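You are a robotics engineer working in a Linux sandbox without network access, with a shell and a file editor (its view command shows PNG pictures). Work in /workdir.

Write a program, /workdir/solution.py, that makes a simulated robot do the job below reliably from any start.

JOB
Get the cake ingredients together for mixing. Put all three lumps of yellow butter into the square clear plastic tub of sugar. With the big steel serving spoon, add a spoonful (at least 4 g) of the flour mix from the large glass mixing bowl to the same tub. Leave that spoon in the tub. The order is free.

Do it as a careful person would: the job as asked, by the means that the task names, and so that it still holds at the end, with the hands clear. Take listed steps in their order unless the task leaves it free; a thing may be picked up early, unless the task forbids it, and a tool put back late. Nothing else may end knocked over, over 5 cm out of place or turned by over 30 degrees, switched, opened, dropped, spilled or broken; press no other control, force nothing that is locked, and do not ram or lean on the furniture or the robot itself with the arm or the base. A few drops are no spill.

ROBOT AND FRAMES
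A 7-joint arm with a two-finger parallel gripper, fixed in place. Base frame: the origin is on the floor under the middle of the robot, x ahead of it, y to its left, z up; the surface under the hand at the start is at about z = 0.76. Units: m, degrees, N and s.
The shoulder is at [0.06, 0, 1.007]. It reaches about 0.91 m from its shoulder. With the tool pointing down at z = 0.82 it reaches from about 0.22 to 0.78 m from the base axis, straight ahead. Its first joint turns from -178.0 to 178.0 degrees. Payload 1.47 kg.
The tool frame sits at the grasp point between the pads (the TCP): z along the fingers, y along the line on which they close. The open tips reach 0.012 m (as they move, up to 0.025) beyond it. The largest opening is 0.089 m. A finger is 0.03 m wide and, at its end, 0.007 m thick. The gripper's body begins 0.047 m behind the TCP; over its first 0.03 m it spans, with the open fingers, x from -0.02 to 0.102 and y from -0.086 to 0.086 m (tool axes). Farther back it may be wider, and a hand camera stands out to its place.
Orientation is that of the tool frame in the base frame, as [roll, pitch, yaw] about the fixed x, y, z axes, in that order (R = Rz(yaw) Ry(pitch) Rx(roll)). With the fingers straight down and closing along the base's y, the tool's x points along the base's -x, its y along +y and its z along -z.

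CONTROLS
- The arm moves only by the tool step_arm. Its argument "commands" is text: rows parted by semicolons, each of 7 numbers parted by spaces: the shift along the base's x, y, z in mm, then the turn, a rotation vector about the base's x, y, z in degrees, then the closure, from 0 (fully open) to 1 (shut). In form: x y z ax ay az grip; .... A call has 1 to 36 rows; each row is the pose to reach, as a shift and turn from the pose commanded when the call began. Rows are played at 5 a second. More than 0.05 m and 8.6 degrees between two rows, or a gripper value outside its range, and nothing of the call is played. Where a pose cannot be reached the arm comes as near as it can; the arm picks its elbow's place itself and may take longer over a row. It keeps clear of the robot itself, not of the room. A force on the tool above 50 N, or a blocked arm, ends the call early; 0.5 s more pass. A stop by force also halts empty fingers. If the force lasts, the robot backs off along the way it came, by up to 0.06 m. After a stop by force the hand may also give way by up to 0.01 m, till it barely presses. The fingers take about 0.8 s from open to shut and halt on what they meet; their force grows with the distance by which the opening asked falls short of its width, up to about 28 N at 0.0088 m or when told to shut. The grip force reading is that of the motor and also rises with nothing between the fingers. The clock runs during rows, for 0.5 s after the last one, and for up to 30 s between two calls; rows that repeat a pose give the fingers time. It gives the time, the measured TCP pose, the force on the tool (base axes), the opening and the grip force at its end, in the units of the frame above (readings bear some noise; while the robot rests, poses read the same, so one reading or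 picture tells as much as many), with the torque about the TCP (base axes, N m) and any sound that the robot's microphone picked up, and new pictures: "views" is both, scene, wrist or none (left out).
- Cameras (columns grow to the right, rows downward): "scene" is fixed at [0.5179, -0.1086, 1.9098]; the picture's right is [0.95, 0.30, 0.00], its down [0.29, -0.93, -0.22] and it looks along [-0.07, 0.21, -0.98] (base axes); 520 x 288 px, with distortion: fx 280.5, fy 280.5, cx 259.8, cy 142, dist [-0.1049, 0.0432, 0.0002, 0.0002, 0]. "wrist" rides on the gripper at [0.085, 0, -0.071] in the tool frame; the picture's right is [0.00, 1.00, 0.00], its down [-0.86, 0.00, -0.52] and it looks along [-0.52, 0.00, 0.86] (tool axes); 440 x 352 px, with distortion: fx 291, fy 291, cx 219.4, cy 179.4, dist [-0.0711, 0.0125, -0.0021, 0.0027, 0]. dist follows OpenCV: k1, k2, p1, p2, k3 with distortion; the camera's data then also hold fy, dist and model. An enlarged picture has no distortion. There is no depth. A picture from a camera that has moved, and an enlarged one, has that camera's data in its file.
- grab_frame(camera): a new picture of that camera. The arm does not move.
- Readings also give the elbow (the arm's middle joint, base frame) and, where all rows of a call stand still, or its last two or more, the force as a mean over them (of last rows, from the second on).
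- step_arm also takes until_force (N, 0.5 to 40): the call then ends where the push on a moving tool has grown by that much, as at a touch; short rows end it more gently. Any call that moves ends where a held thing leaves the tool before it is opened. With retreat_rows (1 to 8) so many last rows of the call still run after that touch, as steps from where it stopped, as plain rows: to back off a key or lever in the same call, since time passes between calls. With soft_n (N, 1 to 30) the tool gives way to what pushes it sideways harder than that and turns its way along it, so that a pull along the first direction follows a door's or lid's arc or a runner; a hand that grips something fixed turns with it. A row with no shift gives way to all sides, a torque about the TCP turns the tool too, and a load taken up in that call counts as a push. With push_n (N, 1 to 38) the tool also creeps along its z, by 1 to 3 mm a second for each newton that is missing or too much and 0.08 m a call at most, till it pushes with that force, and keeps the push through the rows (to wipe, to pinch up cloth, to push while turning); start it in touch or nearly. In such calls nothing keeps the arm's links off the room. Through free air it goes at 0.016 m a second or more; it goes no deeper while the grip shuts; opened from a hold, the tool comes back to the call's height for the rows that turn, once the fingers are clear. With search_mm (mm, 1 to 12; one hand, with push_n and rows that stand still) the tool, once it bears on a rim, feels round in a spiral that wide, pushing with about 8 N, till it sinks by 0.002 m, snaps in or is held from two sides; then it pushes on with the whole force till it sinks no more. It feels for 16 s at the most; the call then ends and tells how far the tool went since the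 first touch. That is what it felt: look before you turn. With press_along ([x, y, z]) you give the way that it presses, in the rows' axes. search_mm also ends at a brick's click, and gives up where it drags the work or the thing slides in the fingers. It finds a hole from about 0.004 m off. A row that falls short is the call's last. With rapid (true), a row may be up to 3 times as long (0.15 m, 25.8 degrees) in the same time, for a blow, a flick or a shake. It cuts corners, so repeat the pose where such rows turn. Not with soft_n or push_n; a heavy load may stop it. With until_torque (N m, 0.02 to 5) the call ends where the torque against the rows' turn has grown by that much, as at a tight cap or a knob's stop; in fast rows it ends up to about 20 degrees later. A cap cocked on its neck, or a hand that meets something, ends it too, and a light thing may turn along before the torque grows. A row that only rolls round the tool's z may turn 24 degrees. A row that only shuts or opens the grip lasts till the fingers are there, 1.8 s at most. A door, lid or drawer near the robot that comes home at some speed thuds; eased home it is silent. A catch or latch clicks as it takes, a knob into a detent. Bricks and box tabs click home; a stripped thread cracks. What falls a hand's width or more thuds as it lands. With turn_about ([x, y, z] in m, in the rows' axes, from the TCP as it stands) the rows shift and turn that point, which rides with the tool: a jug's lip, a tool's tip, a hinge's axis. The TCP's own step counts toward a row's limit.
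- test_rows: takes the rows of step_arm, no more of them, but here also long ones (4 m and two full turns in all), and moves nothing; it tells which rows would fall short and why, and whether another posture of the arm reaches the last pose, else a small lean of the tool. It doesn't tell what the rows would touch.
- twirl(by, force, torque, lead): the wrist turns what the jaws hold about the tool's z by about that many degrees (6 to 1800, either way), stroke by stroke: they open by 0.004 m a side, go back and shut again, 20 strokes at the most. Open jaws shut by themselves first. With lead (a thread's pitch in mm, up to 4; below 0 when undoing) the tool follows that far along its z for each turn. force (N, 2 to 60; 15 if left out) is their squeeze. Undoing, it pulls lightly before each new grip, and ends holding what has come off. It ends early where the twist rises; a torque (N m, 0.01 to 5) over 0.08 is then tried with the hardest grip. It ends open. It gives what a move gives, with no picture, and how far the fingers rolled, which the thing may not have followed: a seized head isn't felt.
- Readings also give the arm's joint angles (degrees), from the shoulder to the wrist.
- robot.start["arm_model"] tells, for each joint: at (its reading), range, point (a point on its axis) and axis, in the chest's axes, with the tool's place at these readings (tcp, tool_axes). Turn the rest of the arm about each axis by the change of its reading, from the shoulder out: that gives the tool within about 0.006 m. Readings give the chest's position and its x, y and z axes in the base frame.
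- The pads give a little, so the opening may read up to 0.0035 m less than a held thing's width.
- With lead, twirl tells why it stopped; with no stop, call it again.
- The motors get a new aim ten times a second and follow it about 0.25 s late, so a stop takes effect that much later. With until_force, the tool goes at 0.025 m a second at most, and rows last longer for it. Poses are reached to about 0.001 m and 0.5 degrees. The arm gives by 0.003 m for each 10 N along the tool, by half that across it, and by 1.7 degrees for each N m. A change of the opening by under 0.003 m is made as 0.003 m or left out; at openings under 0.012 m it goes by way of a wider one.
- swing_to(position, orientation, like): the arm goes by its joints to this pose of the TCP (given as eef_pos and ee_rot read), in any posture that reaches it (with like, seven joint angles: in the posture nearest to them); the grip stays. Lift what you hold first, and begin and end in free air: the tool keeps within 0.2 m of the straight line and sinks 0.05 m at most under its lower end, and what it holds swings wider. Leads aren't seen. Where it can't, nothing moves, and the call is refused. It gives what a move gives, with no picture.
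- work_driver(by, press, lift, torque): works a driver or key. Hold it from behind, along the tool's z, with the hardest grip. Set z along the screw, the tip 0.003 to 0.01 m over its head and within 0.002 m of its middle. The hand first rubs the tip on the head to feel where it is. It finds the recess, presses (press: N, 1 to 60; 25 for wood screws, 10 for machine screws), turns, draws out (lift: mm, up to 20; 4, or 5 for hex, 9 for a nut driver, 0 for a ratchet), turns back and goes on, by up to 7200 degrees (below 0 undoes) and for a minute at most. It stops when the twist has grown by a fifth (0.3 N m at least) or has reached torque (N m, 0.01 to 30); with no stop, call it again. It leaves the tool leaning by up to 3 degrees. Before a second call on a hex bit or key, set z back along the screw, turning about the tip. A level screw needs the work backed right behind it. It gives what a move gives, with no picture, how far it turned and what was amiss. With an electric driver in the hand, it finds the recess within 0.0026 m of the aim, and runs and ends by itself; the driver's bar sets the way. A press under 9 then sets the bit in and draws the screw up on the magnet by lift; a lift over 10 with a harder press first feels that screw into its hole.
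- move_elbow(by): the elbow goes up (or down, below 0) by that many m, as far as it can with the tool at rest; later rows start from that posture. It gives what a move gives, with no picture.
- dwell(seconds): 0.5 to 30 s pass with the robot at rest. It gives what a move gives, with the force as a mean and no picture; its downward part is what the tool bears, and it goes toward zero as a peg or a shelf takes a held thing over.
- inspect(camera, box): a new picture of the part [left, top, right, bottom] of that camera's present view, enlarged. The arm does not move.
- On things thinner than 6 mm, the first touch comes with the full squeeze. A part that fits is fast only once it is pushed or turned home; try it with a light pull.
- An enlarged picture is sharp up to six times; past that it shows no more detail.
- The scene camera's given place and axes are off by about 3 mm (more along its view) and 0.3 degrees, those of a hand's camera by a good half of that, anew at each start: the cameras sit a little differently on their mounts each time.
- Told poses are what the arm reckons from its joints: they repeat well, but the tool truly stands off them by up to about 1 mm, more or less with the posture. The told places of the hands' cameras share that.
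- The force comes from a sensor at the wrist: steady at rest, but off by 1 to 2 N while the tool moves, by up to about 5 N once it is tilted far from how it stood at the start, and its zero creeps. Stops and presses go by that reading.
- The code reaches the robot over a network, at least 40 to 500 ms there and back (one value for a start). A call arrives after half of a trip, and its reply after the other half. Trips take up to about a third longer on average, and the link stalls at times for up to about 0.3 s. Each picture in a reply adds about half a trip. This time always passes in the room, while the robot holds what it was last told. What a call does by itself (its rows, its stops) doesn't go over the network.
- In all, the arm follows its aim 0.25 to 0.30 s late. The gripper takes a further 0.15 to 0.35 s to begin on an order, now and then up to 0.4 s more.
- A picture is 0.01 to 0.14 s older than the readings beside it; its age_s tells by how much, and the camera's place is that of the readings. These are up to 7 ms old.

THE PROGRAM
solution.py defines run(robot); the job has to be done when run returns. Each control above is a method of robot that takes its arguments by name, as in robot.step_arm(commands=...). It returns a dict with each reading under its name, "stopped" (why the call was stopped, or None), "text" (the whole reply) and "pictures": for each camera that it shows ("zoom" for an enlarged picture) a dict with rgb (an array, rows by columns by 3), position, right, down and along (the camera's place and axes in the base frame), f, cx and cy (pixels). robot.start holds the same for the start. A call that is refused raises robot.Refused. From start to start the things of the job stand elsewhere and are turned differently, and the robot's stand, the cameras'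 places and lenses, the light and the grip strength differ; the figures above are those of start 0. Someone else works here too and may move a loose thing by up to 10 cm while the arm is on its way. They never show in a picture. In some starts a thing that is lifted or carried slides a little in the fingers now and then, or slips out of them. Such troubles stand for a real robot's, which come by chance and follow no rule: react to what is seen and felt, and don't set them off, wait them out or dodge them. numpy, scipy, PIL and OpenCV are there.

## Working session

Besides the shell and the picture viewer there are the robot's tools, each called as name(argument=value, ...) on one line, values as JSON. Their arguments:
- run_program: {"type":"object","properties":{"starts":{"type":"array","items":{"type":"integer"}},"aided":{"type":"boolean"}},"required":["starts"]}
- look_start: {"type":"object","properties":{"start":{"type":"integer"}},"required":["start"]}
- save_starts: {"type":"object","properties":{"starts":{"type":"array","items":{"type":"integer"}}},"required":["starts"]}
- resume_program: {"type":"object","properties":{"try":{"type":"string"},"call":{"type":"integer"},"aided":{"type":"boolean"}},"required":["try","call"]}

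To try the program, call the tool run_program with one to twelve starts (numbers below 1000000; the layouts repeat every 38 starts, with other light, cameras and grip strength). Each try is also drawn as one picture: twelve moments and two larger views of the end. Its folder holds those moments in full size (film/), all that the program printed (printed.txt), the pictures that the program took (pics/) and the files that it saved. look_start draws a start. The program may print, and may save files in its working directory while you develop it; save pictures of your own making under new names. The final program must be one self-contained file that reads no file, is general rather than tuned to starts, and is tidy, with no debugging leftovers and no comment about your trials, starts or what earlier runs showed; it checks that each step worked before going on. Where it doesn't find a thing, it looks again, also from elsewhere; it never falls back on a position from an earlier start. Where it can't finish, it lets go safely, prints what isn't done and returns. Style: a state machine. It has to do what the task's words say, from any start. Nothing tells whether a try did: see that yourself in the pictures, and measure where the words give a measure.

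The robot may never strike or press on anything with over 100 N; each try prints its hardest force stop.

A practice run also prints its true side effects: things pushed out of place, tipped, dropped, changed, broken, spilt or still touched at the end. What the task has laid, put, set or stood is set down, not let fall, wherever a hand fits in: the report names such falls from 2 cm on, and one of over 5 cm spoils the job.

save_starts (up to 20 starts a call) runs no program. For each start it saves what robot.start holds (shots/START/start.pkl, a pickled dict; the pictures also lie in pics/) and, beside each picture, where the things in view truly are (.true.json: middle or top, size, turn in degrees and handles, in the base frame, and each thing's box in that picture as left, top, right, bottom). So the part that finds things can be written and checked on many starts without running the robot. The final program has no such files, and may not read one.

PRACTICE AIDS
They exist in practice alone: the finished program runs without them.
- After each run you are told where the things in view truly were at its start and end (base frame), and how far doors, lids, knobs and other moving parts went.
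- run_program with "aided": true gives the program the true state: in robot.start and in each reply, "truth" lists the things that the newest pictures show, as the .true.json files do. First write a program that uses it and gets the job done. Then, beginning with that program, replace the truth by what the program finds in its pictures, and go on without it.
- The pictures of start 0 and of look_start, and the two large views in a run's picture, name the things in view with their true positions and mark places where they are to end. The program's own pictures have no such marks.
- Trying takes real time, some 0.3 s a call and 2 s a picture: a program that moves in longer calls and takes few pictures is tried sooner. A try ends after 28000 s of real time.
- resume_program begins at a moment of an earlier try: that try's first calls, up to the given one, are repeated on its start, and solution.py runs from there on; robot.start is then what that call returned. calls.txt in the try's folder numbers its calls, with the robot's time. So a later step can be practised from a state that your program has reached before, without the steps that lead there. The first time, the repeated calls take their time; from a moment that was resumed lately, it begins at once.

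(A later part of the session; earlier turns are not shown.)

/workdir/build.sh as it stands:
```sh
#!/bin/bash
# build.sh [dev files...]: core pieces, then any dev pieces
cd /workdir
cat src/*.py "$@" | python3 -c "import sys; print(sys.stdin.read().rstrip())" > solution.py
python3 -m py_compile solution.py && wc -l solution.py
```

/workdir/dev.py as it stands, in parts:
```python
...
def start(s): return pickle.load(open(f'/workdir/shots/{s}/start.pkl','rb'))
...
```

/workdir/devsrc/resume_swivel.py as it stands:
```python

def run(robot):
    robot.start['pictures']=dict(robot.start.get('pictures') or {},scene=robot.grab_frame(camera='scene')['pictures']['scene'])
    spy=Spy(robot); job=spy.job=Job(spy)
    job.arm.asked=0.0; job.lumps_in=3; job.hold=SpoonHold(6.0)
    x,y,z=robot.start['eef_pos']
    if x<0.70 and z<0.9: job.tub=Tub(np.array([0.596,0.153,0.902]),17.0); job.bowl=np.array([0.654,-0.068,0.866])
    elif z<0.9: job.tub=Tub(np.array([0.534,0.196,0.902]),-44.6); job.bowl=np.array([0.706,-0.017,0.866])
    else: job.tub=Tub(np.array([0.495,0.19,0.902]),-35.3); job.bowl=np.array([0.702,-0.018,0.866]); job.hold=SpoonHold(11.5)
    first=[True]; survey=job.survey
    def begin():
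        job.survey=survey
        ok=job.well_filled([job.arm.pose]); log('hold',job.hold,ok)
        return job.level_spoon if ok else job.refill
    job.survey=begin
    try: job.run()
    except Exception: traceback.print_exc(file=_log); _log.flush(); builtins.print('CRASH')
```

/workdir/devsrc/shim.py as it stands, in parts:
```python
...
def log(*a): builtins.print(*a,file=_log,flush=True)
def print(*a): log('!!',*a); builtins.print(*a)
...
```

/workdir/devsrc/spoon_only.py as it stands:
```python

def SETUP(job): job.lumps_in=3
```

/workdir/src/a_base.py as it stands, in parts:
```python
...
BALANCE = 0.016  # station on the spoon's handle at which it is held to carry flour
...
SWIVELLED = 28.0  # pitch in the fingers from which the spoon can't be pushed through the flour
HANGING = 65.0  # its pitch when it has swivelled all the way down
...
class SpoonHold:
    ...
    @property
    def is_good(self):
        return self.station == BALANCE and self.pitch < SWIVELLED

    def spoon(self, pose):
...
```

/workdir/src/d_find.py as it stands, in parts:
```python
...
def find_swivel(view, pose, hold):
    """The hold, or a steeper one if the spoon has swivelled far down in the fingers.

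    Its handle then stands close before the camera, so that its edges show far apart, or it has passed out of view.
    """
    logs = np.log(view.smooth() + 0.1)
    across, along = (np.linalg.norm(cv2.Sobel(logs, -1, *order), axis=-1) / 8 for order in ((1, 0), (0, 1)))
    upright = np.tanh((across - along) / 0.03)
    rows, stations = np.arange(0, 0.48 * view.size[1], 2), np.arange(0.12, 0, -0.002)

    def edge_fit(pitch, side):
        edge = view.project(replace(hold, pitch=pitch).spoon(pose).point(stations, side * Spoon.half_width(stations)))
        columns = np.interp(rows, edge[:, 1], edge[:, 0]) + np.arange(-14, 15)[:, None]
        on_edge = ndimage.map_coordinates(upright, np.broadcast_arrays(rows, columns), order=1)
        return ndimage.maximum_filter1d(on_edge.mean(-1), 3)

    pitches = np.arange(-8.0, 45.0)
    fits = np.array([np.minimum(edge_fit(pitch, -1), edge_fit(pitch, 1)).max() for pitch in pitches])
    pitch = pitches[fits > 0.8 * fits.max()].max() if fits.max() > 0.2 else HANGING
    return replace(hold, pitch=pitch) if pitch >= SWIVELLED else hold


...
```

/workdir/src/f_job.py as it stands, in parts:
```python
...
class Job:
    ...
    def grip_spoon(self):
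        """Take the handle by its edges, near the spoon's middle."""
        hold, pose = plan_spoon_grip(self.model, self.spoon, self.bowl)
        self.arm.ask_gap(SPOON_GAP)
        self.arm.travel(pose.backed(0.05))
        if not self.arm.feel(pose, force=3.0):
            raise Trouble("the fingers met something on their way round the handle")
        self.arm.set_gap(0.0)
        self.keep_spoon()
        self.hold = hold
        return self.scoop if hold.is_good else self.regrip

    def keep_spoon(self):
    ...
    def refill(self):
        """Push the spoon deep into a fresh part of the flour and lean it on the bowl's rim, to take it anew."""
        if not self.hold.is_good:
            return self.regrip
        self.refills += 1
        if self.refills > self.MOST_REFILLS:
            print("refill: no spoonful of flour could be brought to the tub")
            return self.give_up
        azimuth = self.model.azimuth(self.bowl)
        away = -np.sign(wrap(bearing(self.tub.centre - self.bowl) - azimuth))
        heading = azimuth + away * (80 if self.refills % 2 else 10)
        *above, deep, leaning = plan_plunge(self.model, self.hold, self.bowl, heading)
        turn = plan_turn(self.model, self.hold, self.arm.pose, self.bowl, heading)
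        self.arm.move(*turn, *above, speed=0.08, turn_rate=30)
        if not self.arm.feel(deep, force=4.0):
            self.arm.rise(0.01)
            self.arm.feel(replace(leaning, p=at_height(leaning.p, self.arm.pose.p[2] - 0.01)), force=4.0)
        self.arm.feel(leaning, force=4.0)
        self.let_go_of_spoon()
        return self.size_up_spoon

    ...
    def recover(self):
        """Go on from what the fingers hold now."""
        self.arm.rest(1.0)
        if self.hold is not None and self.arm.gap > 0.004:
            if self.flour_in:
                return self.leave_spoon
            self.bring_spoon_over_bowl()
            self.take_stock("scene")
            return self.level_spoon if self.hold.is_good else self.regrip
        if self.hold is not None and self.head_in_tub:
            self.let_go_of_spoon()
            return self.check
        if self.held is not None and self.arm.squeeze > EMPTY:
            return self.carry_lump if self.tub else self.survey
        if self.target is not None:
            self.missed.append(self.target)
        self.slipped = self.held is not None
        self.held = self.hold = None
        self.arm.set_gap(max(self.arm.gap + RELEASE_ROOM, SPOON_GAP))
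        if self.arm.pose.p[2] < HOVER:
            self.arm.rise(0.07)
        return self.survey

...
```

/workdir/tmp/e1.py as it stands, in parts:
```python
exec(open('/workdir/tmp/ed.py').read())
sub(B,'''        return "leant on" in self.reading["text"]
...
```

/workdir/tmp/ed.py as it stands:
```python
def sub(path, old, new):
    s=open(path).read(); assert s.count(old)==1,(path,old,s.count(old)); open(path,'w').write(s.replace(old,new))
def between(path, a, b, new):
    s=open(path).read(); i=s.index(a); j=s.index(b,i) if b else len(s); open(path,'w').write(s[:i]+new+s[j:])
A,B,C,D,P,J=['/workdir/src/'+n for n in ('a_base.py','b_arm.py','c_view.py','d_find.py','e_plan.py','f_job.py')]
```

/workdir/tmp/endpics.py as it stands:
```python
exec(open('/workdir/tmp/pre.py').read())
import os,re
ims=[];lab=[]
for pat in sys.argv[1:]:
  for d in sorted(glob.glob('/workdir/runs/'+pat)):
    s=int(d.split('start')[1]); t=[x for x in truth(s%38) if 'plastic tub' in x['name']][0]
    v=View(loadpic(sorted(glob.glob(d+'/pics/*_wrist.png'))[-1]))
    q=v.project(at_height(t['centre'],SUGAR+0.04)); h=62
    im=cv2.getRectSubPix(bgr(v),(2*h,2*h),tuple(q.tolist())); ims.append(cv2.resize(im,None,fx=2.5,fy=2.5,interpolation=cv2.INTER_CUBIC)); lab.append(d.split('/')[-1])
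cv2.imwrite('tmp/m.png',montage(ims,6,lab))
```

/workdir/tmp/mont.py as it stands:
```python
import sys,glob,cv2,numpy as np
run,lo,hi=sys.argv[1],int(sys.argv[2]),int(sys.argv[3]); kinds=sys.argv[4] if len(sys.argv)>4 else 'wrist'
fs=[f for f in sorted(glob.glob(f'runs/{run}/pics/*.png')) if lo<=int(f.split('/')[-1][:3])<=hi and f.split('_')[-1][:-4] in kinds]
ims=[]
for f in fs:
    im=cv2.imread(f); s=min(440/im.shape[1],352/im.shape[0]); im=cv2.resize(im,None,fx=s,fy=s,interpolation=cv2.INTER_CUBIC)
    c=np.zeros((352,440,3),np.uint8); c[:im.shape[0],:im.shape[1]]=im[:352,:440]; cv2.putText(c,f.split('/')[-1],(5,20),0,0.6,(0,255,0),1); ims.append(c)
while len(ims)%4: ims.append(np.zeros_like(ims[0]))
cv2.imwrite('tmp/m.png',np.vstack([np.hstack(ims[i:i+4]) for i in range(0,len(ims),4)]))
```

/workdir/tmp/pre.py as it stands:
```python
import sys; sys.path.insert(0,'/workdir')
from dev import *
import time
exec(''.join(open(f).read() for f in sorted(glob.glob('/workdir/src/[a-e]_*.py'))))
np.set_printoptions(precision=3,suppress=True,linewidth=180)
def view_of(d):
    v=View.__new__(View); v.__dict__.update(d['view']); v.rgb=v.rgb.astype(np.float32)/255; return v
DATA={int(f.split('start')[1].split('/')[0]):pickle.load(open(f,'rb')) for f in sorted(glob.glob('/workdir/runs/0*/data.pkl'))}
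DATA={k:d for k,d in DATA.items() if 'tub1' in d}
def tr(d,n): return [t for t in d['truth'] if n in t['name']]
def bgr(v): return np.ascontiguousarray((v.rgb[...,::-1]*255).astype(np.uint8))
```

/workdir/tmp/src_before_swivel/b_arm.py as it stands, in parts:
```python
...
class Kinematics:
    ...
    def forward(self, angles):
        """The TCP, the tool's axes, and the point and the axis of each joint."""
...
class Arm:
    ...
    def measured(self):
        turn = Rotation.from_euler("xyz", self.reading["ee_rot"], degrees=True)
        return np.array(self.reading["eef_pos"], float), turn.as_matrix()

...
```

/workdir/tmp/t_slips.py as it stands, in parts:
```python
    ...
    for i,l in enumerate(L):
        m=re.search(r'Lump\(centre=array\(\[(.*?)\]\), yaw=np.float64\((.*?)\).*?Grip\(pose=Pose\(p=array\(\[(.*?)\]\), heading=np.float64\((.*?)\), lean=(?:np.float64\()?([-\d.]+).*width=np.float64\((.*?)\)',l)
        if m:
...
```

```bash
cd /workdir; grep -v "^     T" runs/071_start0/log.txt | cut -c1-200 | sed 's/np.float64//g' | head -75; python tmp/mont.py 071_start0 0 60
```

```text
  1 grab_frame wrist
     H [10.7  0.5 36. ] pitch 43 yaw 0 tilt 42 | believed [ 2.7 -0.  13.7] SpoonHold(pitch=6.0, station=0.016)
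hold SpoonHold(pitch=(34.0), station=0.016) False
STATE refill cpu 0.8
   -> 
STATE regrip cpu 0.8
  2 step_arm t49.4 p[0.651, -0.0679, 0.9066] rot[179.9, -25.9, 5.8] F[0.3, -0.2, -0.6] gap 0.0072 sq 27.7 ask 0.0000 q[-10, 14, 4, 120, 13, 22, -24] stopped in row 13: the force on the tool changed by
  3 step_arm t50.9 p[0.6511, -0.0679, 0.9069] rot[179.9, -25.9, 5.8] F[0.0, -0.2, -0.2] gap 0.03 sq 0.0 ask 0.0300 q[-10, 14, 4, 120, 13, 22, -24] 
  4 step_arm t53.2 p[0.638, -0.0698, 0.9545] rot[179.9, -25.9, 5.8] F[0.2, -0.2, -0.3] gap 0.03 sq 0.1 ask 0.0300 q[-11, 7, 3, 120, 12, 28, -23] 
  5 step_arm t55.8 p[0.6378, -0.0693, 1.0439] rot[179.9, -25.9, 5.8] F[0.0, -0.5, -0.4] gap 0.03 sq 0.1 ask 0.0300 q[-11, 2, 2, 111, 9, 42, -20] 
   -> Spoon(centre=array([ 0.667, -0.066,  0.892]), heading=5.756319785272979, tilt=(59.900062036739456))
STATE size_up_spoon cpu 1.2
  6 step_arm t58.2 p[0.6016, -0.0625, 1.0991] rot[-179.7, -34.7, -6.6] F[0.0, 0.0, -0.3] gap 0.0888 sq 0.1 ask 0.0888 q[-11, -11, 4, 122, 2, 35, -2] 
  7 grab_frame wrist
  8 step_arm t64.0 p[0.6984, -0.0885, 1.0564] rot[-179.8, -35.1, -7.8] F[0.0, 0.0, 0.1] gap 0.0888 sq 0.1 ask 0.0888 q[-11, 9, 4, 106, 0, 30, 0] 
  9 grab_frame wrist
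  10 step_arm t66.4 p[0.6878, -0.014, 1.0565] rot[-179.8, -35.1, -1.4] F[0.1, -0.4, -0.2] gap 0.0888 sq 0.0 ask 0.0888 q[-8, 6, 7, 110, -1, 29, 1] 
  11 grab_frame wrist
   -> (array([ 0.653, -0.068,  0.866]), Spoon(centre=array([ 0.714, -0.058,  0.842]), heading=(7.655569046140684), tilt=(30.862134076054904)))
STATE grip_spoon cpu 10.0
  12 step_arm t73.8 p[0.7425, -0.0547, 0.9198] rot[180.0, -34.8, 7.9] F[0.0, -0.4, -0.3] gap 0.0304 sq 0.1 ask 0.0300 q[-15, 26, 11, 105, 12, 16, -25] 
  13 step_arm t76.8 p[0.7707, -0.0508, 0.8798] rot[179.9, -34.7, 7.9] F[-0.1, -0.2, -0.2] gap 0.0304 sq 0.0 ask 0.0300 q[-13, 35, 10, 98, 11, 14, -24] 
  14 step_arm t78.3 p[0.7707, -0.0507, 0.8787] rot[179.9, -34.7, 7.9] F[-0.2, -0.2, 0.0] gap 0.016 sq 28.1 ask 0.0000 q[-13, 35, 10, 98, 11, 14, -24] 
   -> SpoonHold(pitch=(-4.0), station=(0.08600000000000001))
STATE regrip cpu 10.5
  15 step_arm t80.0 p[0.7706, -0.0505, 0.899] rot[179.9, -34.9, 7.9] F[-0.1, -0.3, -1.0] gap 0.016 sq 28.1 ask 0.0000 q[-13, 33, 9, 98, 11, 16, -24] 
  16 step_arm t84.4 p[0.7365, -0.0576, 0.9035] rot[180.0, -45.9, 7.8] F[0.8, -0.1, 1.4] gap 0.016 sq 28.4 ask 0.0000 q[-31, 30, 30, 114, 19, -5, -38] 
  17 step_arm t85.7 p[0.7367, -0.0573, 0.903] rot[180.0, -45.9, 7.9] F[-0.2, -0.3, 0.0] gap 0.0296 sq 0.1 ask 0.0300 q[-32, 30, 31, 114, 19, -5, -38] 
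  18 step_arm t87.8 p[0.7151, -0.0599, 0.9431] rot[180.0, -45.9, 7.9] F[-0.2, 0.0, 0.0] gap 0.0296 sq 0.1 ask 0.0300 q[-37, 22, 35, 118, 21, -1, -38] 
  19 step_arm t90.4 p[0.7156, -0.0602, 1.0338] rot[180.0, -45.9, 7.9] F[-0.1, -0.1, -0.2] gap 0.0296 sq 0.0 ask 0.0300 q[-36, 12, 32, 113, 20, 12, -32] 
   -> Spoon(centre=array([ 0.688, -0.064,  0.855]), heading=7.65556904614067, tilt=(42.00000000000001))
STATE size_up_spoon cpu 10.6
  20 step_arm t92.9 p[0.6006, -0.0623, 1.0981] rot[-179.8, -35.0, -6.7] F[0.0, -0.3, -0.2] gap 0.0888 sq 0.0 ask 0.0888 q[-36, -13, 27, 122, 11, 35, -8] 
  21 swing_to t94.6 p[0.6006, -0.0626, 1.0981] rot[-179.9, -35.0, -6.5] F[-0.2, -0.1, 0.0] gap 0.0888 sq 0.0 q[0, -12, -6, 122, -2, 34, 2] 
  22 grab_frame wrist
  23 step_arm t100.4 p[0.6883, -0.0909, 1.0551] rot[179.9, -35.1, -8.3] F[0.0, -0.3, 0.0] gap 0.0888 sq 0.1 ask 0.0888 q[-1, 7, -8, 108, 2, 29, -1] 
  24 grab_frame wrist
  25 step_arm t102.8 p[0.6786, -0.0173, 1.055] rot[179.9, -35.2, -1.6] F[0.2, -0.3, -0.1] gap 0.0888 sq 0.1 ask 0.0888 q[3, 4, -4, 112, 0, 28, 0] 
  26 grab_frame wrist
   -> (array([ 0.653, -0.068,  0.866]), Spoon(centre=array([ 0.7  , -0.062,  0.839]), heading=(6.50445275091112), tilt=(28.328244526491464)))
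STATE grip_spoon cpu 19.4
  27 step_arm t110.5 p[0.6805, -0.0647, 0.8999] rot[179.9, -24.4, 6.4] F[-0.3, -0.2, 0.0] gap 0.0296 sq 0.0 ask 0.0300 q[-4, 20, -3, 112, 14, 25, -24] 
  28 step_arm t113.4 p[0.7018, -0.0615, 0.8544] rot[179.9, -24.4, 6.4] F[-0.1, -0.4, -0.2] gap 0.0296 sq 0.0 ask 0.0300 q[-4, 28, -1, 108, 15, 21, -25] 
  29 step_arm t115.0 p[0.7019, -0.0624, 0.8543] rot[179.8, -24.3, 6.5] F[-0.3, -0.6, -0.4] gap 0.0084 sq 28.0 ask 0.0000 q[-4, 28, -2, 108, 15, 21, -25] 
   -> SpoonHold(pitch=(4.0), station=(0.026000000000000002))
STATE regrip cpu 20.0
  30 step_arm t116.8 p[0.7019, -0.0623, 0.8747] rot[179.8, -24.4, 6.4] F[-0.4, -0.4, -1.3] gap 0.0084 sq 27.7 ask 0.0000 q[-4, 26, -2, 108, 15, 24, -24] 
  31 step_arm t121.0 p[0.699, -0.0625, 0.8636] rot[179.6, -30.4, 6.7] F[0.0, -0.5, 1.0] gap 0.0084 sq 27.4 ask 0.0000 q[-8, 25, 3, 113, 21, 12, -32] stopped in row 13: the force on the tool changed by
  32 step_arm t122.5 p[0.6989, -0.0625, 0.8635] rot[179.7, -30.4, 6.7] F[-0.4, -0.4, 0.0] gap 0.03 sq 0.0 ask 0.0300 q[-8, 25, 3, 113, 21, 12, -32] 
  33 step_arm t124.8 p[0.6831, -0.0643, 0.9095] rot[-179.8, -30.3, 6.4] F[0.0, -0.5, -0.4] gap 0.03 sq 0.1 ask 0.0300 q[-8, 18, 2, 116, 20, 18, -30] 
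  34 step_arm t127.3 p[0.6832, -0.065, 1.0001] rot[-179.8, -30.3, 6.4] F[-0.1, -0.3, -0.2] gap 0.03 sq 0.0 ask 0.0300 q[-6, 11, -1, 110, 14, 31, -24] 
   -> Spoon(centre=array([ 0.699, -0.062,  0.848]), heading=6.497584047936499, tilt=(34.401062793076385))
STATE size_up_spoon cpu 20.1
  35 step_arm t130.0 p[0.5993, -0.0625, 1.0981] rot[-179.5, -35.1, -7.0] F[-0.1, -0.5, 0.0] gap 0.0884 sq 0.1 ask 0.0888 q[-6, -12, 0, 122, 0, 34, 0] 
  36 grab_frame wrist
  37 step_arm t135.9 p[0.6942, -0.0926, 1.056] rot[-179.7, -35.1, -8.6] F[-0.1, -0.3, -0.3] gap 0.0884 sq 0.0 ask 0.0888 q[-7, 8, -2, 107, 1, 30, 0] 
  38 grab_frame wrist
  39 step_arm t138.3 p[0.6874, -0.0181, 1.0566] rot[-179.7, -35.2, -1.9] F[-0.1, -0.1, -0.1] gap 0.0884 sq 0.1 ask 0.0888 q[-3, 6, 2, 110, 0, 29, 0] 
  40 grab_frame wrist
   -> (array([ 0.653, -0.068,  0.866]), Spoon(centre=array([ 0.712, -0.062,  0.835]), heading=(5.408459530978256), tilt=(37.208822723443376)))
STATE grip_spoon cpu 29.1
  41 step_arm t145.9 p[0.7456, -0.0594, 0.9289] rot[-179.9, -31.3, 5.4] F[-0.1, -0.4, 0.0] gap 0.0304 sq 0.0 ask 0.0300 q[-10, 26, 4, 100, 11, 23, -20] 
  42 step_arm t148.9 p[0.7711, -0.0562, 0.8865] rot[-179.9, -31.3, 5.4] F[-0.3, -0.4, -0.2] gap 0.0304 sq 0.1 ask 0.0300 q[-9, 35, 4, 95, 10, 20, -20] 
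  43 step_arm t150.4 p[0.7713, -0.0571, 0.8867] rot[-179.9, -31.3, 5.4] F[-0.5, -0.2, -0.5] gap 0.0176 sq 27.6 ask 0.0000 q[-9, 35, 4, 95, 10, 20, -20] 
   -> SpoonHold(pitch=(6.0), station=(0.096))
STATE regrip cpu 29.7
  44 step_arm t152.3 p[0.7716, -0.0571, 0.9062] rot[-179.9, -31.4, 5.4] F[-0.1, -0.2, -1.0] gap 0.0176 sq 28.0 ask 0.0000 q[-9, 33, 4, 94, 10, 22, -19] 
  45 step_arm t156.8 p[0.7531, -0.0592, 0.9019] rot[-179.5, -31.9, 5.2] F[2.3, -0.2, 1.9] gap 0.0176 sq 27.8 ask 0.0000 q[-10, 30, 6, 100, 11, 19, -21] 
  46 step_arm t158.3 p[0.7523, -0.0589, 0.9004] rot[-179.5, -31.8, 5.2] F[-0.1, -0.2, -0.1] gap 0.0304 sq 0.1 ask 0.0300 q[-10, 30, 6, 100, 12, 19, -21] 
  47 step_arm t160.7 p[0.7369, -0.0605, 0.946] rot[-179.5, -31.9, 5.2] F[-0.1, -0.3, -0.3] gap 0.0304 sq 0.0 ask 0.0300 q[-11, 23, 5, 102, 11, 24, -21] 
  48 step_arm t163.2 p[0.736, -0.0604, 1.0366] rot[-179.5, -31.9, 5.2] F[0.0, -0.2, -0.3] gap 0.0304 sq 0.0 ask 0.0300 q[-10, 18, 4, 95, 9, 36, -18] 
   -> Spoon(centre=array([ 0.694, -0.064,  0.849]), heading=5.408459530978263, tilt=(38.0))
STATE size_up_spoon cpu 29.8
  49 step_arm t165.9 p[0.5996, -0.0625, 1.0984] rot[-179.6, -35.2, -7.0] F[0.1, -0.3, -0.6] gap 0.0884 sq 0.1 ask 0.0888 q[-9, -12, 2, 122, 1, 34, -1] 
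  50 grab_frame wrist
```

View /workdir/tmp/m.png

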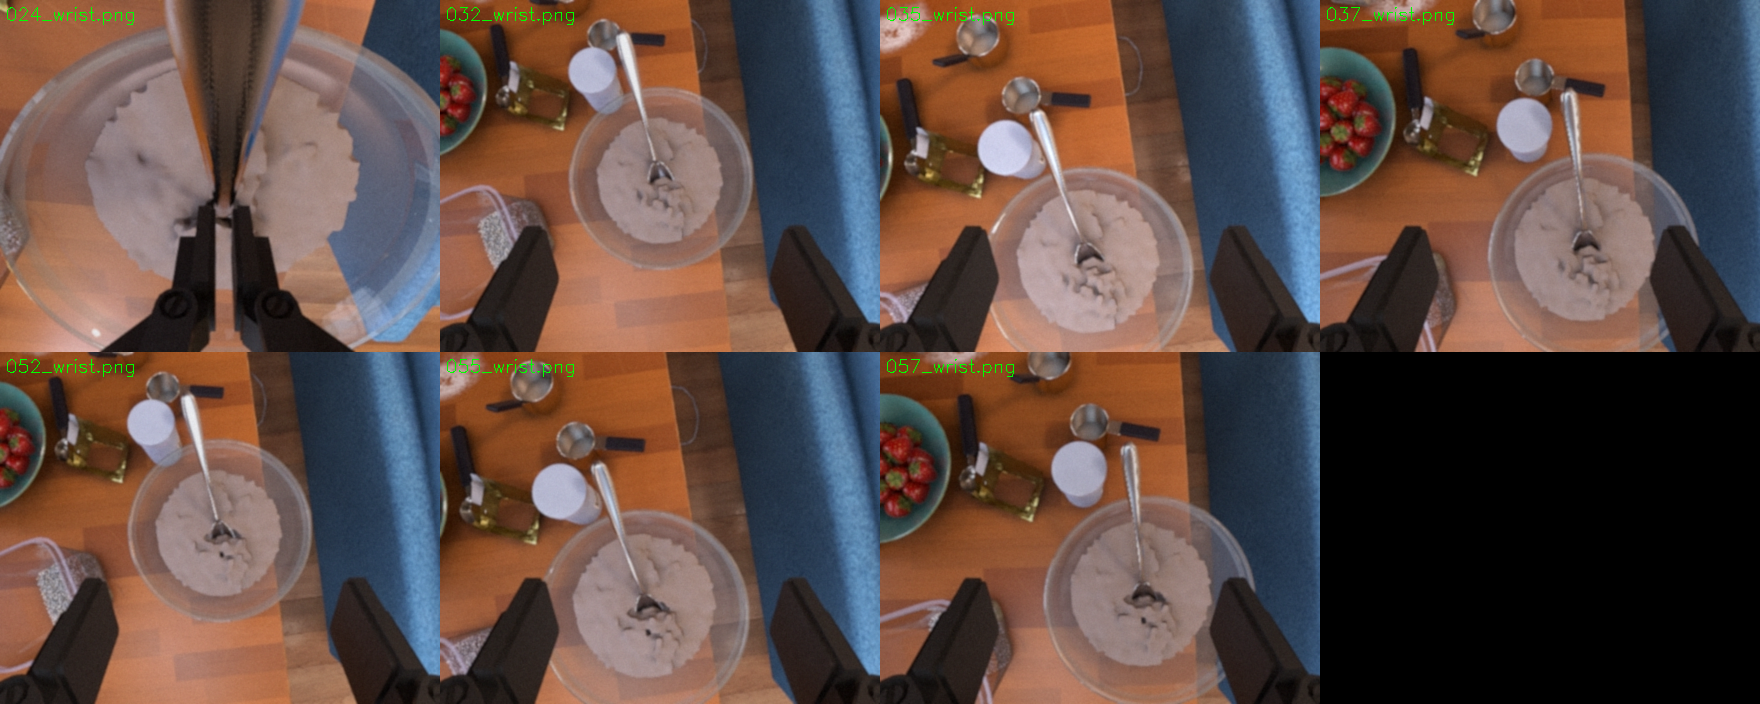

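```bash
cd /workdir; python - <<'E'
import pickle,glob,numpy as np
from scipy.spatial.transform import Rotation
s=pickle.load(open(sorted(glob.glob('shots/*/start.pkl'))[0],'rb'))
m=s['arm_model']; print(m.keys()); print(m['tcp'],m['tool_axes'],s['eef_pos'],s['ee_rot'],s['chest position'])
E
python - <<'E'
exec(open('/workdir/tmp/ed.py').read())
sub('/workdir/devsrc/resume_swivel.py',"    job.arm.asked=0.0;","""    m=robot.start['arm_model']; job.model.tcp=np.array(robot.start['chest position'])+np.array(m['tcp']); job.model.tool=np.array(m['tool_axes']).T
    log(job.model.forward(job.arm.angles)[:2],job.arm.measured())
    job.arm.asked=0.0;""")
E
./build.sh devsrc/shim.py devsrc/resume_swivel.py
```

```text
dict_keys(['at', 'range', 'point', 'axis', 'slides', 'tcp', 'tool_axes'])
[0.3493, 0.4038, 0.1354] [[-1.0, 0.0002, -0.0002], [0.0002, 1.0, 0.0002], [0.0002, 0.0002, -1.0]] [0.3494, 0.4039, 1.1422] [-180.0, 0.0, -180.0] [0.0, 0.0, 1.0069]
1867 solution.py
```

resume_program(try="069_start0", call=16, aided=true)

```text
start 0: the program ran to its end; ended at 117 s after 33 calls; force stops 0; side effects: none; picture: runs/072_start0/film.png
truly, at the start (base frame, m): butter piece middle [0.321, 0.377, 0.784], turned 103.0 degrees; clear plastic tub middle [0.593, 0.16, 0.831], turned 107.0 degrees; butter piece middle [0.673, 0.537, 0.789], turned -97.0 degrees; butter piece middle [0.437, 0.208, 0.782], turned -145.0 degrees; steel serving spoon middle [0.702, -0.06, 0.833], turned -173.0 degrees; large glass mixing bowl middle [0.654, -0.067, 0.813], turned -90.0 degrees
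truly, at the end (base frame, m): butter piece middle [0.321, 0.377, 0.784], turned 103.0 degrees; clear plastic tub middle [0.593, 0.16, 0.831], turned 107.0 degrees; butter piece middle [0.673, 0.537, 0.789], turned -97.0 degrees; butter piece middle [0.437, 0.208, 0.782], turned -145.0 degrees; steel serving spoon middle [0.609, 0.187, 0.864], turned -117.0 degrees; large glass mixing bowl middle [0.654, -0.067, 0.813], turned -90.0 degrees; salt mill plunger middle [0.718, 0.351, 0.878], slid to -0.0 (shut 0.0, open 0.016); baking powder lid middle [0.794, 0.002, 0.857], turned -105.0 degrees; steel salt mill middle [0.718, 0.351, 0.812], turned -90.0 degrees; strawberry middle [0.776, 0.26, 0.781], turned 8.0 degrees; strawberry middle [0.797, 0.228, 0.78], turned -134.0 degrees; strawberry middle [0.817, 0.214, 0.788], turned -168.0 degrees; strawberry middle [0.794, 0.278, 0.784], turned 71.0 degrees; gold butter wrapper middle [0.798, 0.101, 0.788], turned -112.0 degrees; white baking powder tub middle [0.794, 0.002, 0.81], turned -105.0 degrees; strawberry middle [0.814, 0.249, 0.784], turned -62.0 degrees
truly, parts that move: salt mill plunger slides from 0 (shut) to 16 (open) mm: -0 at the start, -0 to -0 on the way, -0 at the end
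Done: the butter, a spoonful of flour and the spoon are in the tub.
```

resume_program(try="068_start5", call=16, aided=true)

```text
start 5: the program ran to its end; ended at 118 s after 33 calls; force stops 0; side effects: none; picture: runs/073_start5/film.png
truly, at the start (base frame, m): butter piece middle [0.671, 0.375, 0.784], turned -32.0 degrees; clear plastic tub middle [0.531, 0.201, 0.831], turned -45.0 degrees; butter piece middle [0.729, 0.296, 0.789], turned -2.0 degrees; butter piece middle [0.585, 0.582, 0.782], turned 121.0 degrees; steel serving spoon middle [0.752, -0.01, 0.833], turned -173.0 degrees; large glass mixing bowl middle [0.704, -0.017, 0.813], turned -90.0 degrees
truly, at the end (base frame, m): butter piece middle [0.671, 0.375, 0.784], turned -32.0 degrees; clear plastic tub middle [0.531, 0.203, 0.831], turned -44.0 degrees; butter piece middle [0.729, 0.296, 0.789], turned -2.0 degrees; butter piece middle [0.585, 0.582, 0.782], turned 121.0 degrees; steel serving spoon middle [0.532, 0.172, 0.865], turned 91.0 degrees; large glass mixing bowl middle [0.704, -0.017, 0.813], turned -90.0 degrees; salt mill plunger middle [0.768, 0.4, 0.878], slid to -0.0 (shut 0.0, open 0.016); baking powder lid middle [0.844, 0.052, 0.857], turned -105.0 degrees; steel salt mill middle [0.768, 0.4, 0.812], turned -90.0 degrees
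truly, parts that move: salt mill plunger slides from 0 (shut) to 16 (open) mm: -0 at the start, -0 to -0 on the way, -0 at the end
Done: the butter, a spoonful of flour and the spoon are in the tub.
```

resume_program(try="066_start276", call=172, aided=true)

```text
start 276: the program ran to its end; ended at 495 s after 50 calls; force stops 0; side effects: none; picture: runs/074_start276/film.png
truly, at the start (base frame, m): butter piece middle [0.529, 0.471, 0.784], turned 84.0 degrees; clear plastic tub middle [0.492, 0.192, 0.831], turned -125.0 degrees; butter piece middle [0.691, 0.305, 0.789], turned 103.0 degrees; butter piece middle [0.711, 0.5, 0.782], turned -33.0 degrees; steel serving spoon middle [0.752, -0.01, 0.833], turned -173.0 degrees; large glass mixing bowl middle [0.704, -0.017, 0.813], turned -90.0 degrees
truly, at the end (base frame, m): butter piece middle [0.473, 0.193, 0.792], turned -38.0 degrees; clear plastic tub middle [0.493, 0.191, 0.831], turned -125.0 degrees; butter piece middle [0.524, 0.203, 0.807], turned 97.0 degrees; butter piece middle [0.497, 0.163, 0.796], turned 22.0 degrees; steel serving spoon middle [0.494, 0.157, 0.872], turned 101.0 degrees; large glass mixing bowl middle [0.704, -0.017, 0.813], turned -90.0 degrees; salt mill plunger middle [0.768, 0.401, 0.878], slid to -0.0 (shut 0.0, open 0.016)
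truly, parts that move: salt mill plunger slides from 0 (shut) to 16 (open) mm: -0 at the start, -0 to -0 on the way, -0 at the end
Done: the butter, a spoonful of flour and the spoon are in the tub.
```

```bash
cd /workdir; for r in 072_start0 073_start5 074_start276; do echo == $r; grep -E "^STATE|H \[|^hold|stopped|!!|-> .+" runs/$r/log.txt | sed 's/np.float64//g; s/rot\[[^]]*\]//' | cut -c1-170 | head -42; done; python tmp/endpics.py '07[234]*'
```

```text
== 072_start0
     H [10.7  0.5 36. ] pitch 43 yaw 0 tilt 42 | believed [ 2.7 -0.  13.7] SpoonHold(pitch=6.0, station=0.016)
hold SpoonHold(pitch=(34.0), station=0.016) False
STATE refill cpu 0.7
STATE regrip cpu 0.7
  3 step_arm t50.4 p[0.6914, -0.0644, 0.8673]  F[-0.6, -0.3, 1.0] gap 0.0 sq 21.9 ask 0.0000 q[-5, 37, -1, 82, 1, 60, -12] stopped in row 11: the force on the tool change
   -> Spoon(centre=array([ 0.7  , -0.064,  0.847]), heading=5.703141476218548, tilt=(34.900010963159765))
STATE size_up_spoon cpu 0.8
   -> (array([ 0.654, -0.068,  0.866]), Spoon(centre=array([ 0.707, -0.054,  0.834]), heading=(12.35476158224198), tilt=(36.01635426392785)))
STATE grip_spoon cpu 8.5
   -> SpoonHold(pitch=(6.0), station=(0.016))
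STATE scoop cpu 8.6
     H [-1.3  0.1 11.3] pitch 2 yaw 1 tilt 1 | believed [ 2.7 -0.  13.7] SpoonHold(pitch=(6.0), station=(0.016))
   -> SpoonHold(pitch=(1.0), station=0.016)
STATE level_spoon cpu 8.7
     H [-1.3  0.5 11.3] pitch 2 yaw 0 tilt 3 | believed [ 2.1  0.  12.3] SpoonHold(pitch=(1.0), station=0.016)
   -> SpoonHold(pitch=(0.5), station=0.016)
STATE carry_spoon cpu 8.9
     H [-0.7 -0.2 12.2] pitch 3 yaw 0 tilt 4 | believed [ 2.1  0.  12.2] SpoonHold(pitch=(0.5), station=0.016)
   -> (Tub(centre=array([0.596, 0.161, 0.902]), yaw=(17.773892900275087)), SpoonHold(pitch=(1.0), station=0.016))
STATE pour cpu 9.5
     H [-1.9 -0.5 12.6] pitch 3 yaw 0 tilt 62 | believed [ 2.1 -0.  12.3] SpoonHold(pitch=(1.0), station=0.016)
   -> True
STATE leave_spoon cpu 9.7
STATE check cpu 10.2
!! Done: the butter, a spoonful of flour and the spoon are in the tub.
== 073_start5
     H [ 7.9  0.7 33.8] pitch 43 yaw -0 tilt 42 | believed [ 2.7 -0.  13.7] SpoonHold(pitch=6.0, station=0.016)
hold SpoonHold(pitch=(32.0), station=0.016) False
STATE refill cpu 0.9
STATE regrip cpu 0.9
  3 step_arm t50.7 p[0.7444, -0.013, 0.867]  F[1.6, 0.0, 0.7] gap 0.0071 sq 28.0 ask 0.0000 q[-2, 47, 1, 66, 0, 64, -7] stopped in row 11: the force on the tool changed b
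   -> Spoon(centre=array([ 0.753, -0.012,  0.848]), heading=6.016223791723576, tilt=(35.10008470000105))
STATE size_up_spoon cpu 1.0
   -> (array([ 0.707, -0.017,  0.866]), Spoon(centre=array([ 0.75 , -0.01 ,  0.839]), heading=(3.5026987479344065), tilt=(26.992614352571156)))
STATE grip_spoon cpu 8.8
   -> SpoonHold(pitch=(6.0), station=(0.016))
STATE scoop cpu 8.8
     H [ 2.2 -0.1 19.3] pitch 15 yaw 0 tilt 14 | believed [ 2.7  0.  13.7] SpoonHold(pitch=(6.0), station=(0.016))
   -> SpoonHold(pitch=(21.0), station=0.016)
STATE level_spoon cpu 9.0
     H [ 3.3  1.1 18.1] pitch 23 yaw 1 tilt 4 | believed [ 5.2 -0.  17.4] SpoonHold(pitch=(21.0), station=0.016)
   -> SpoonHold(pitch=(20.0), station=0.016)
STATE carry_spoon cpu 9.2
     H [ 3.2  1.4 17.8] pitch 21 yaw 1 tilt 3 | believed [ 5.  -0.  17.2] SpoonHold(pitch=(20.0), station=0.016)
   -> (Tub(centre=array([0.532, 0.199, 0.902]), yaw=(-43.71571866087402)), SpoonHold(pitch=(19.5), station=0.016))
STATE pour cpu 9.8
     H [ 2.8  1.  18.7] pitch 15 yaw 1 tilt 56 | believed [ 4.9 -0.  17. ] SpoonHold(pitch=(19.5), station=0.016)
   -> True
STATE leave_spoon cpu 9.9
  26 step_arm t105.3 p[0.5316, 0.18, 0.8864]  F[0.0, -0.2, -0.6] gap 0.0088 sq 27.5 ask 0.0000 q[31, 22, 1, 103, -26, 72, 132] stopped in row 11: the force on the tool ch
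STATE check cpu 10.5
!! Done: the butter, a spoonful of flour and the spoon are in the tub.
== 074_start276
     H [ 7.9 -0.2 25.3] pitch 71 yaw 0 tilt 62 | believed [ 3.5  0.  15.1] SpoonHold(pitch=11.5, station=0.016)
hold SpoonHold(pitch=65.0, station=0.016) False
STATE refill cpu 1.0
STATE regrip cpu 1.0
  3 step_arm t379.3 p[0.7044, -0.0267, 0.8981]  F[0.0, -0.2, 0.8] gap 0.0088 sq 23.7 ask 0.0000 q[0, 42, -11, 68, 21, 75, 66] stopped in row 19: the force on the tool cha
   -> Spoon(centre=array([ 0.706, -0.038,  0.872]), heading=-80.44533043614203, tilt=51.89984984279897)
STATE size_up_spoon cpu 1.0
   -> (array([ 0.702, -0.017,  0.866]), Spoon(centre=array([ 0.706, -0.061,  0.837]), heading=(278.5310441991171), tilt=(28.904018398645267)))
STATE grip_spoon cpu 8.8
   -> SpoonHold(pitch=(6.0), station=(0.016))
STATE scoop cpu 8.8
     H [-0.4 -0.2 11.3] pitch 4 yaw 0 tilt 3 | believed [ 2.7 -0.  13.7] SpoonHold(pitch=(6.0), station=(0.016))
   -> SpoonHold(pitch=(6.0), station=(0.016))
STATE refill cpu 9.1
STATE size_up_spoon cpu 9.1
   -> (array([ 0.702, -0.017,  0.866]), Spoon(centre=array([ 0.707, -0.065,  0.838]), heading=(278.8448359569822), tilt=(29.23667744332941)))
STATE grip_spoon cpu 16.5
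   -> SpoonHold(pitch=(6.0), station=(0.016))
STATE scoop cpu 16.5
     H [-0.7 -0.3 15.3] pitch 7 yaw 0 tilt 6 | believed [ 2.7  0.  13.7] SpoonHold(pitch=(6.0), station=(0.016))
   -> SpoonHold(pitch=(3.0), station=0.016)
STATE level_spoon cpu 16.7
     H [-0.5  0.3 15. ] pitch 9 yaw 0 tilt 8 | believed [ 2.3 -0.  12.9] SpoonHold(pitch=(3.0), station=0.016)
   -> SpoonHold(pitch=(5.0), station=0.016)
STATE carry_spoon cpu 16.9
     H [-0.5  0.4 14.6] pitch 9 yaw 0 tilt 6 | believed [ 2.6 -0.  13.4] SpoonHold(pitch=(5.0), station=0.016)
   -> (Tub(centre=array([0.491, 0.19 , 0.902]), yaw=(-36.12491732328735)), SpoonHold(pitch=(4.5), station=0.016))
STATE pour cpu 17.5
     H [-1.7  0.5 15.2] pitch 10 yaw 0 tilt 65 | believed [ 2.5  0.  13.3] SpoonHold(pitch=(4.5), station=0.016)
   -> True
STATE leave_spoon cpu 17.7
  43 step_arm t481.5 p[0.493, 0.1805, 0.9172]  F[-0.2, -0.1, -0.7] gap 0.0084 sq 24.1 ask 0.0000 q[40, 22, 3, 104, -40, 88, 138] stopped in row 8: the force on the tool c
  44 step_arm t483.5 p[0.4941, 0.1686, 0.9093]  F[-0.3, 0.5, -0.2] gap 0.0084 sq 24.1 ask 0.0000 q[36, 18, 3, 109, -37, 80, 135] stopped in row 4: the force on the tool c
STATE check cpu 18.3
!! Done: the butter, a spoonful of flour and the spoon are in the tub.
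```

View /workdir/tmp/m.png

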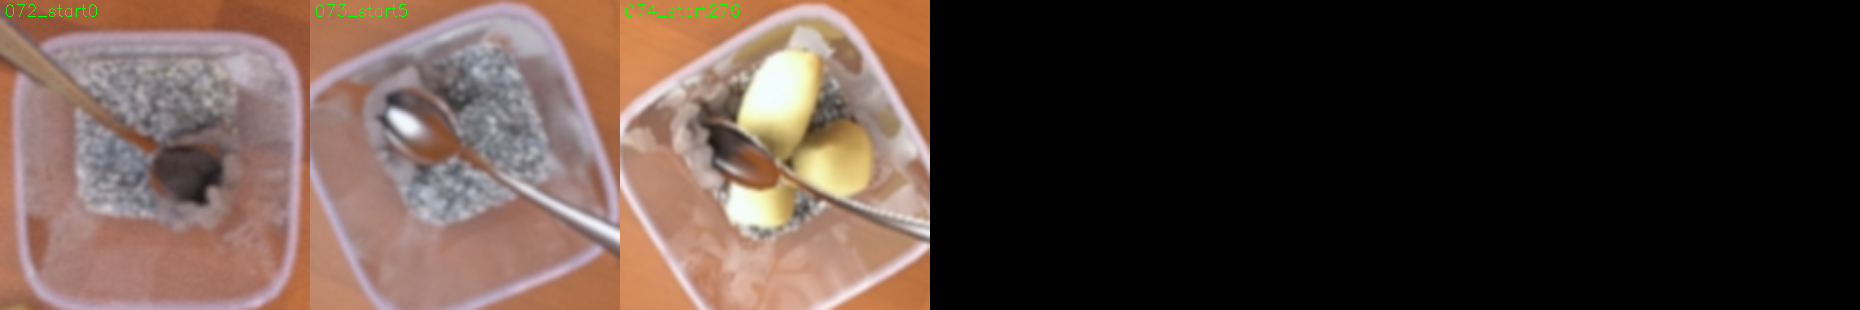

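```bash
cd /workdir; python - <<'E'
exec(open('tmp/ed.py').read())
sub(A,'''    def is_good(self):
        return self.station == BALANCE and self.pitch < SWIVELLED
''','''    def swivelled(self):
        return self.pitch >= SWIVELLED
''')
sub(D,'''    pitch = pitches[fits > 0.8 * fits.max()].max() if fits.max() > 0.2 else HANGING
    return replace(hold, pitch=pitch) if pitch >= SWIVELLED else hold
''','''    seen = replace(hold, pitch=pitches[fits > 0.8 * fits.max()].max() if fits.max() > 0.2 else HANGING)
    return seen if seen.swivelled else hold
''')
sub(J,'''        return self.scoop if hold.is_good else self.regrip
''','''        if hold.station == BALANCE:
            return self.scoop
        return self.regrip if self.regrips < self.refills + 2 else self.refill
''')
sub(J,"        if not self.hold.is_good:\n","        if self.hold.swivelled:\n")
sub(J,"return self.level_spoon if self.hold.is_good else self.regrip","return self.regrip if self.hold.swivelled else self.level_spoon")
sub(J,'''"""Take the handle by its edges, near the spoon's middle."""''','''"""Take the handle by its edges; a spoon that can't be taken at its balance is first moved in the bowl."""''')
E
awk 'length>120 {print FILENAME": "FNR}' src/*.py; ./build.sh devsrc/shim.py devsrc/spoon_only.py
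```

```text
1852 solution.py
```

run_program(starts=[31,34,37,14], aided=true)

```text
start 31: the program ran to its end; ended at 91 s after 31 calls; force stops 0; side effects: none; picture: runs/075_start31/film.png
truly, at the start (base frame, m): butter piece middle [0.123, 0.603, 0.784], turned 51.0 degrees; clear plastic tub middle [0.345, 0.61, 0.831], turned -29.0 degrees; butter piece middle [0.016, 0.876, 0.789], turned -89.0 degrees; butter piece middle [0.076, 0.556, 0.782], turned -152.0 degrees; steel serving spoon middle [0.539, 0.525, 0.833], turned -128.0 degrees; large glass mixing bowl middle [0.51, 0.486, 0.813], turned -45.0 degrees
truly, at the end (base frame, m): butter piece middle [0.123, 0.603, 0.784], turned 51.0 degrees; clear plastic tub middle [0.345, 0.61, 0.831], turned -29.0 degrees; butter piece middle [0.016, 0.876, 0.789], turned -89.0 degrees; butter piece middle [0.076, 0.556, 0.782], turned -152.0 degrees; steel serving spoon middle [0.376, 0.618, 0.864], turned -164.0 degrees; large glass mixing bowl middle [0.51, 0.486, 0.813], turned -45.0 degrees; salt mill plunger middle [0.259, 0.826, 0.878], slid to -0.0 (shut 0.0, open 0.016); baking powder lid middle [0.56, 0.634, 0.857], turned -60.0 degrees; white baking powder tub middle [0.56, 0.634, 0.81], turned -60.0 degrees; steel salt mill middle [0.259, 0.826, 0.812], turned -45.0 degrees; gold butter wrapper middle [0.493, 0.707, 0.788], turned -67.0 degrees; strawberry middle [0.426, 0.8, 0.788], turned -123.0 degrees; strawberry middle [0.364, 0.803, 0.781], turned 53.0 degrees; strawberry middle [0.402, 0.795, 0.78], turned -89.0 degrees; strawberry middle [0.43, 0.84, 0.804], turned -63.0 degrees; strawberry middle [0.399, 0.823, 0.784], turned -17.0 degrees
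truly, parts that move: salt mill plunger slides from 0 (shut) to 16 (open) mm: -0 at the start, -0 to -0 on the way, -0 at the end
Done: the butter, a spoonful of flour and the spoon are in the tub.

start 34: the program ran to its end; ended at 81 s after 32 calls; force stops 0; side effects: none; picture: runs/075_start34/film.png
truly, at the start (base frame, m): butter piece middle [0.598, 0.402, 0.784], turned -29.0 degrees; clear plastic tub middle [0.678, 0.144, 0.831], turned 112.0 degrees; butter piece middle [0.602, 0.478, 0.789], turned 23.0 degrees; butter piece middle [0.596, 0.299, 0.782], turned 64.0 degrees; steel serving spoon middle [0.752, -0.06, 0.833], turned -173.0 degrees; large glass mixing bowl middle [0.704, -0.067, 0.813], turned -90.0 degrees
truly, at the end (base frame, m): butter piece middle [0.598, 0.402, 0.784], turned -29.0 degrees; clear plastic tub middle [0.677, 0.144, 0.831], turned 112.0 degrees; butter piece middle [0.602, 0.478, 0.789], turned 23.0 degrees; butter piece middle [0.596, 0.299, 0.782], turned 64.0 degrees; steel serving spoon middle [0.688, 0.172, 0.864], turned -113.0 degrees; large glass mixing bowl middle [0.704, -0.067, 0.813], turned -90.0 degrees; salt mill plunger middle [0.768, 0.351, 0.878], slid to -0.0 (shut 0.0, open 0.016); baking powder lid middle [0.844, 0.002, 0.857], turned -105.0 degrees; steel salt mill middle [0.768, 0.351, 0.812], turned -90.0 degrees; strawberry middle [0.826, 0.26, 0.781], turned 8.0 degrees; white baking powder tub middle [0.844, 0.002, 0.81], turned -105.0 degrees; strawberry middle [0.867, 0.214, 0.788], turned -168.0 degrees; strawberry middle [0.847, 0.228, 0.78], turned -134.0 degrees; gold butter wrapper middle [0.848, 0.101, 0.788], turned -112.0 degrees; strawberry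 middle [0.864, 0.249, 0.784], turned -62.0 degrees; strawberry middle [0.898, 0.24, 0.804], turned -108.0 degrees
truly, parts that move: salt mill plunger slides from 0 (shut) to 16 (open) mm: -0 at the start, -0 to -0 on the way, -0 at the end
Done: the butter, a spoonful of flour and the spoon are in the tub.

start 37: the program ran to its end; ended at 86 s after 31 calls; force stops 0; side effects: none; picture: runs/075_start37/film.png
truly, at the start (base frame, m): butter piece middle [0.435, -0.626, 0.784], turned 59.0 degrees; clear plastic tub middle [0.219, -0.635, 0.831], turned 170.0 degrees; butter piece middle [0.634, -0.611, 0.789], turned 170.0 degrees; butter piece middle [0.367, -0.638, 0.782], turned 93.0 degrees; steel serving spoon middle [-0.01, -0.702, 0.833], turned 97.0 degrees; large glass mixing bowl middle [-0.017, -0.654, 0.813], turned 180.0 degrees
truly, at the end (base frame, m): butter piece middle [0.435, -0.626, 0.784], turned 59.0 degrees; clear plastic tub middle [0.218, -0.635, 0.831], turned 171.0 degrees; butter piece middle [0.634, -0.611, 0.789], turned 170.0 degrees; butter piece middle [0.367, -0.638, 0.782], turned 93.0 degrees; steel serving spoon middle [0.193, -0.653, 0.864], turned 35.0 degrees; large glass mixing bowl middle [-0.017, -0.654, 0.813], turned 180.0 degrees; salt mill plunger middle [0.4, -0.718, 0.878], slid to -0.0 (shut 0.0, open 0.016); baking powder lid middle [0.051, -0.794, 0.857], turned 165.0 degrees; steel salt mill middle [0.4, -0.718, 0.812], turned 180.0 degrees; strawberry middle [0.31, -0.776, 0.781], turned -82.0 degrees; strawberry middle [0.264, -0.817, 0.788], turned 102.0 degrees; strawberry middle [0.277, -0.797, 0.78], turned 136.0 degrees; strawberry middle [0.325, -0.827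, 0.804], turned -46.0 degrees; strawberry middle [0.29, -0.848, 0.804], turned 162.0 degrees; strawberry middle [0.328, -0.794, 0.784], turned -19.0 degrees; strawberry middle [0.299, -0.814, 0.784], turned -152.0 degrees
truly, parts that move: salt mill plunger slides from 0 (shut) to 16 (open) mm: -0 at the start, -0 to -0 on the way, -0 at the end
Done: the butter, a spoonful of flour and the spoon are in the tub.

start 14: the program ran to its end; ended at 77 s after 31 calls; force stops 0; side effects: none; picture: runs/075_start14/film.png
truly, at the start (base frame, m): butter piece middle [0.438, 0.429, 0.784], turned -94.0 degrees; clear plastic tub middle [0.535, 0.126, 0.831], turned 34.0 degrees; butter piece middle [0.722, 0.388, 0.789], turned -130.0 degrees; butter piece middle [0.753, 0.044, 0.782], turned -70.0 degrees; steel serving spoon middle [0.752, -0.11, 0.833], turned -173.0 degrees; large glass mixing bowl middle [0.704, -0.117, 0.813], turned -90.0 degrees
truly, at the end (base frame, m): butter piece middle [0.438, 0.429, 0.784], turned -94.0 degrees; clear plastic tub middle [0.535, 0.126, 0.831], turned 34.0 degrees; butter piece middle [0.722, 0.388, 0.789], turned -130.0 degrees; butter piece middle [0.753, 0.044, 0.782], turned -70.0 degrees; steel serving spoon middle [0.542, 0.157, 0.865], turned -101.0 degrees; large glass mixing bowl middle [0.704, -0.117, 0.813], turned -90.0 degrees; steel salt mill middle [0.768, 0.301, 0.812], turned -90.0 degrees; baking powder lid middle [0.844, -0.048, 0.857], turned -105.0 degrees
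truly, parts that move: salt mill plunger slides from 0 (shut) to 16 (open) mm: -0 at the start, -0 to -0 on the way, -0 at the end
Done: the butter, a spoonful of flour and the spoon are in the tub.
```

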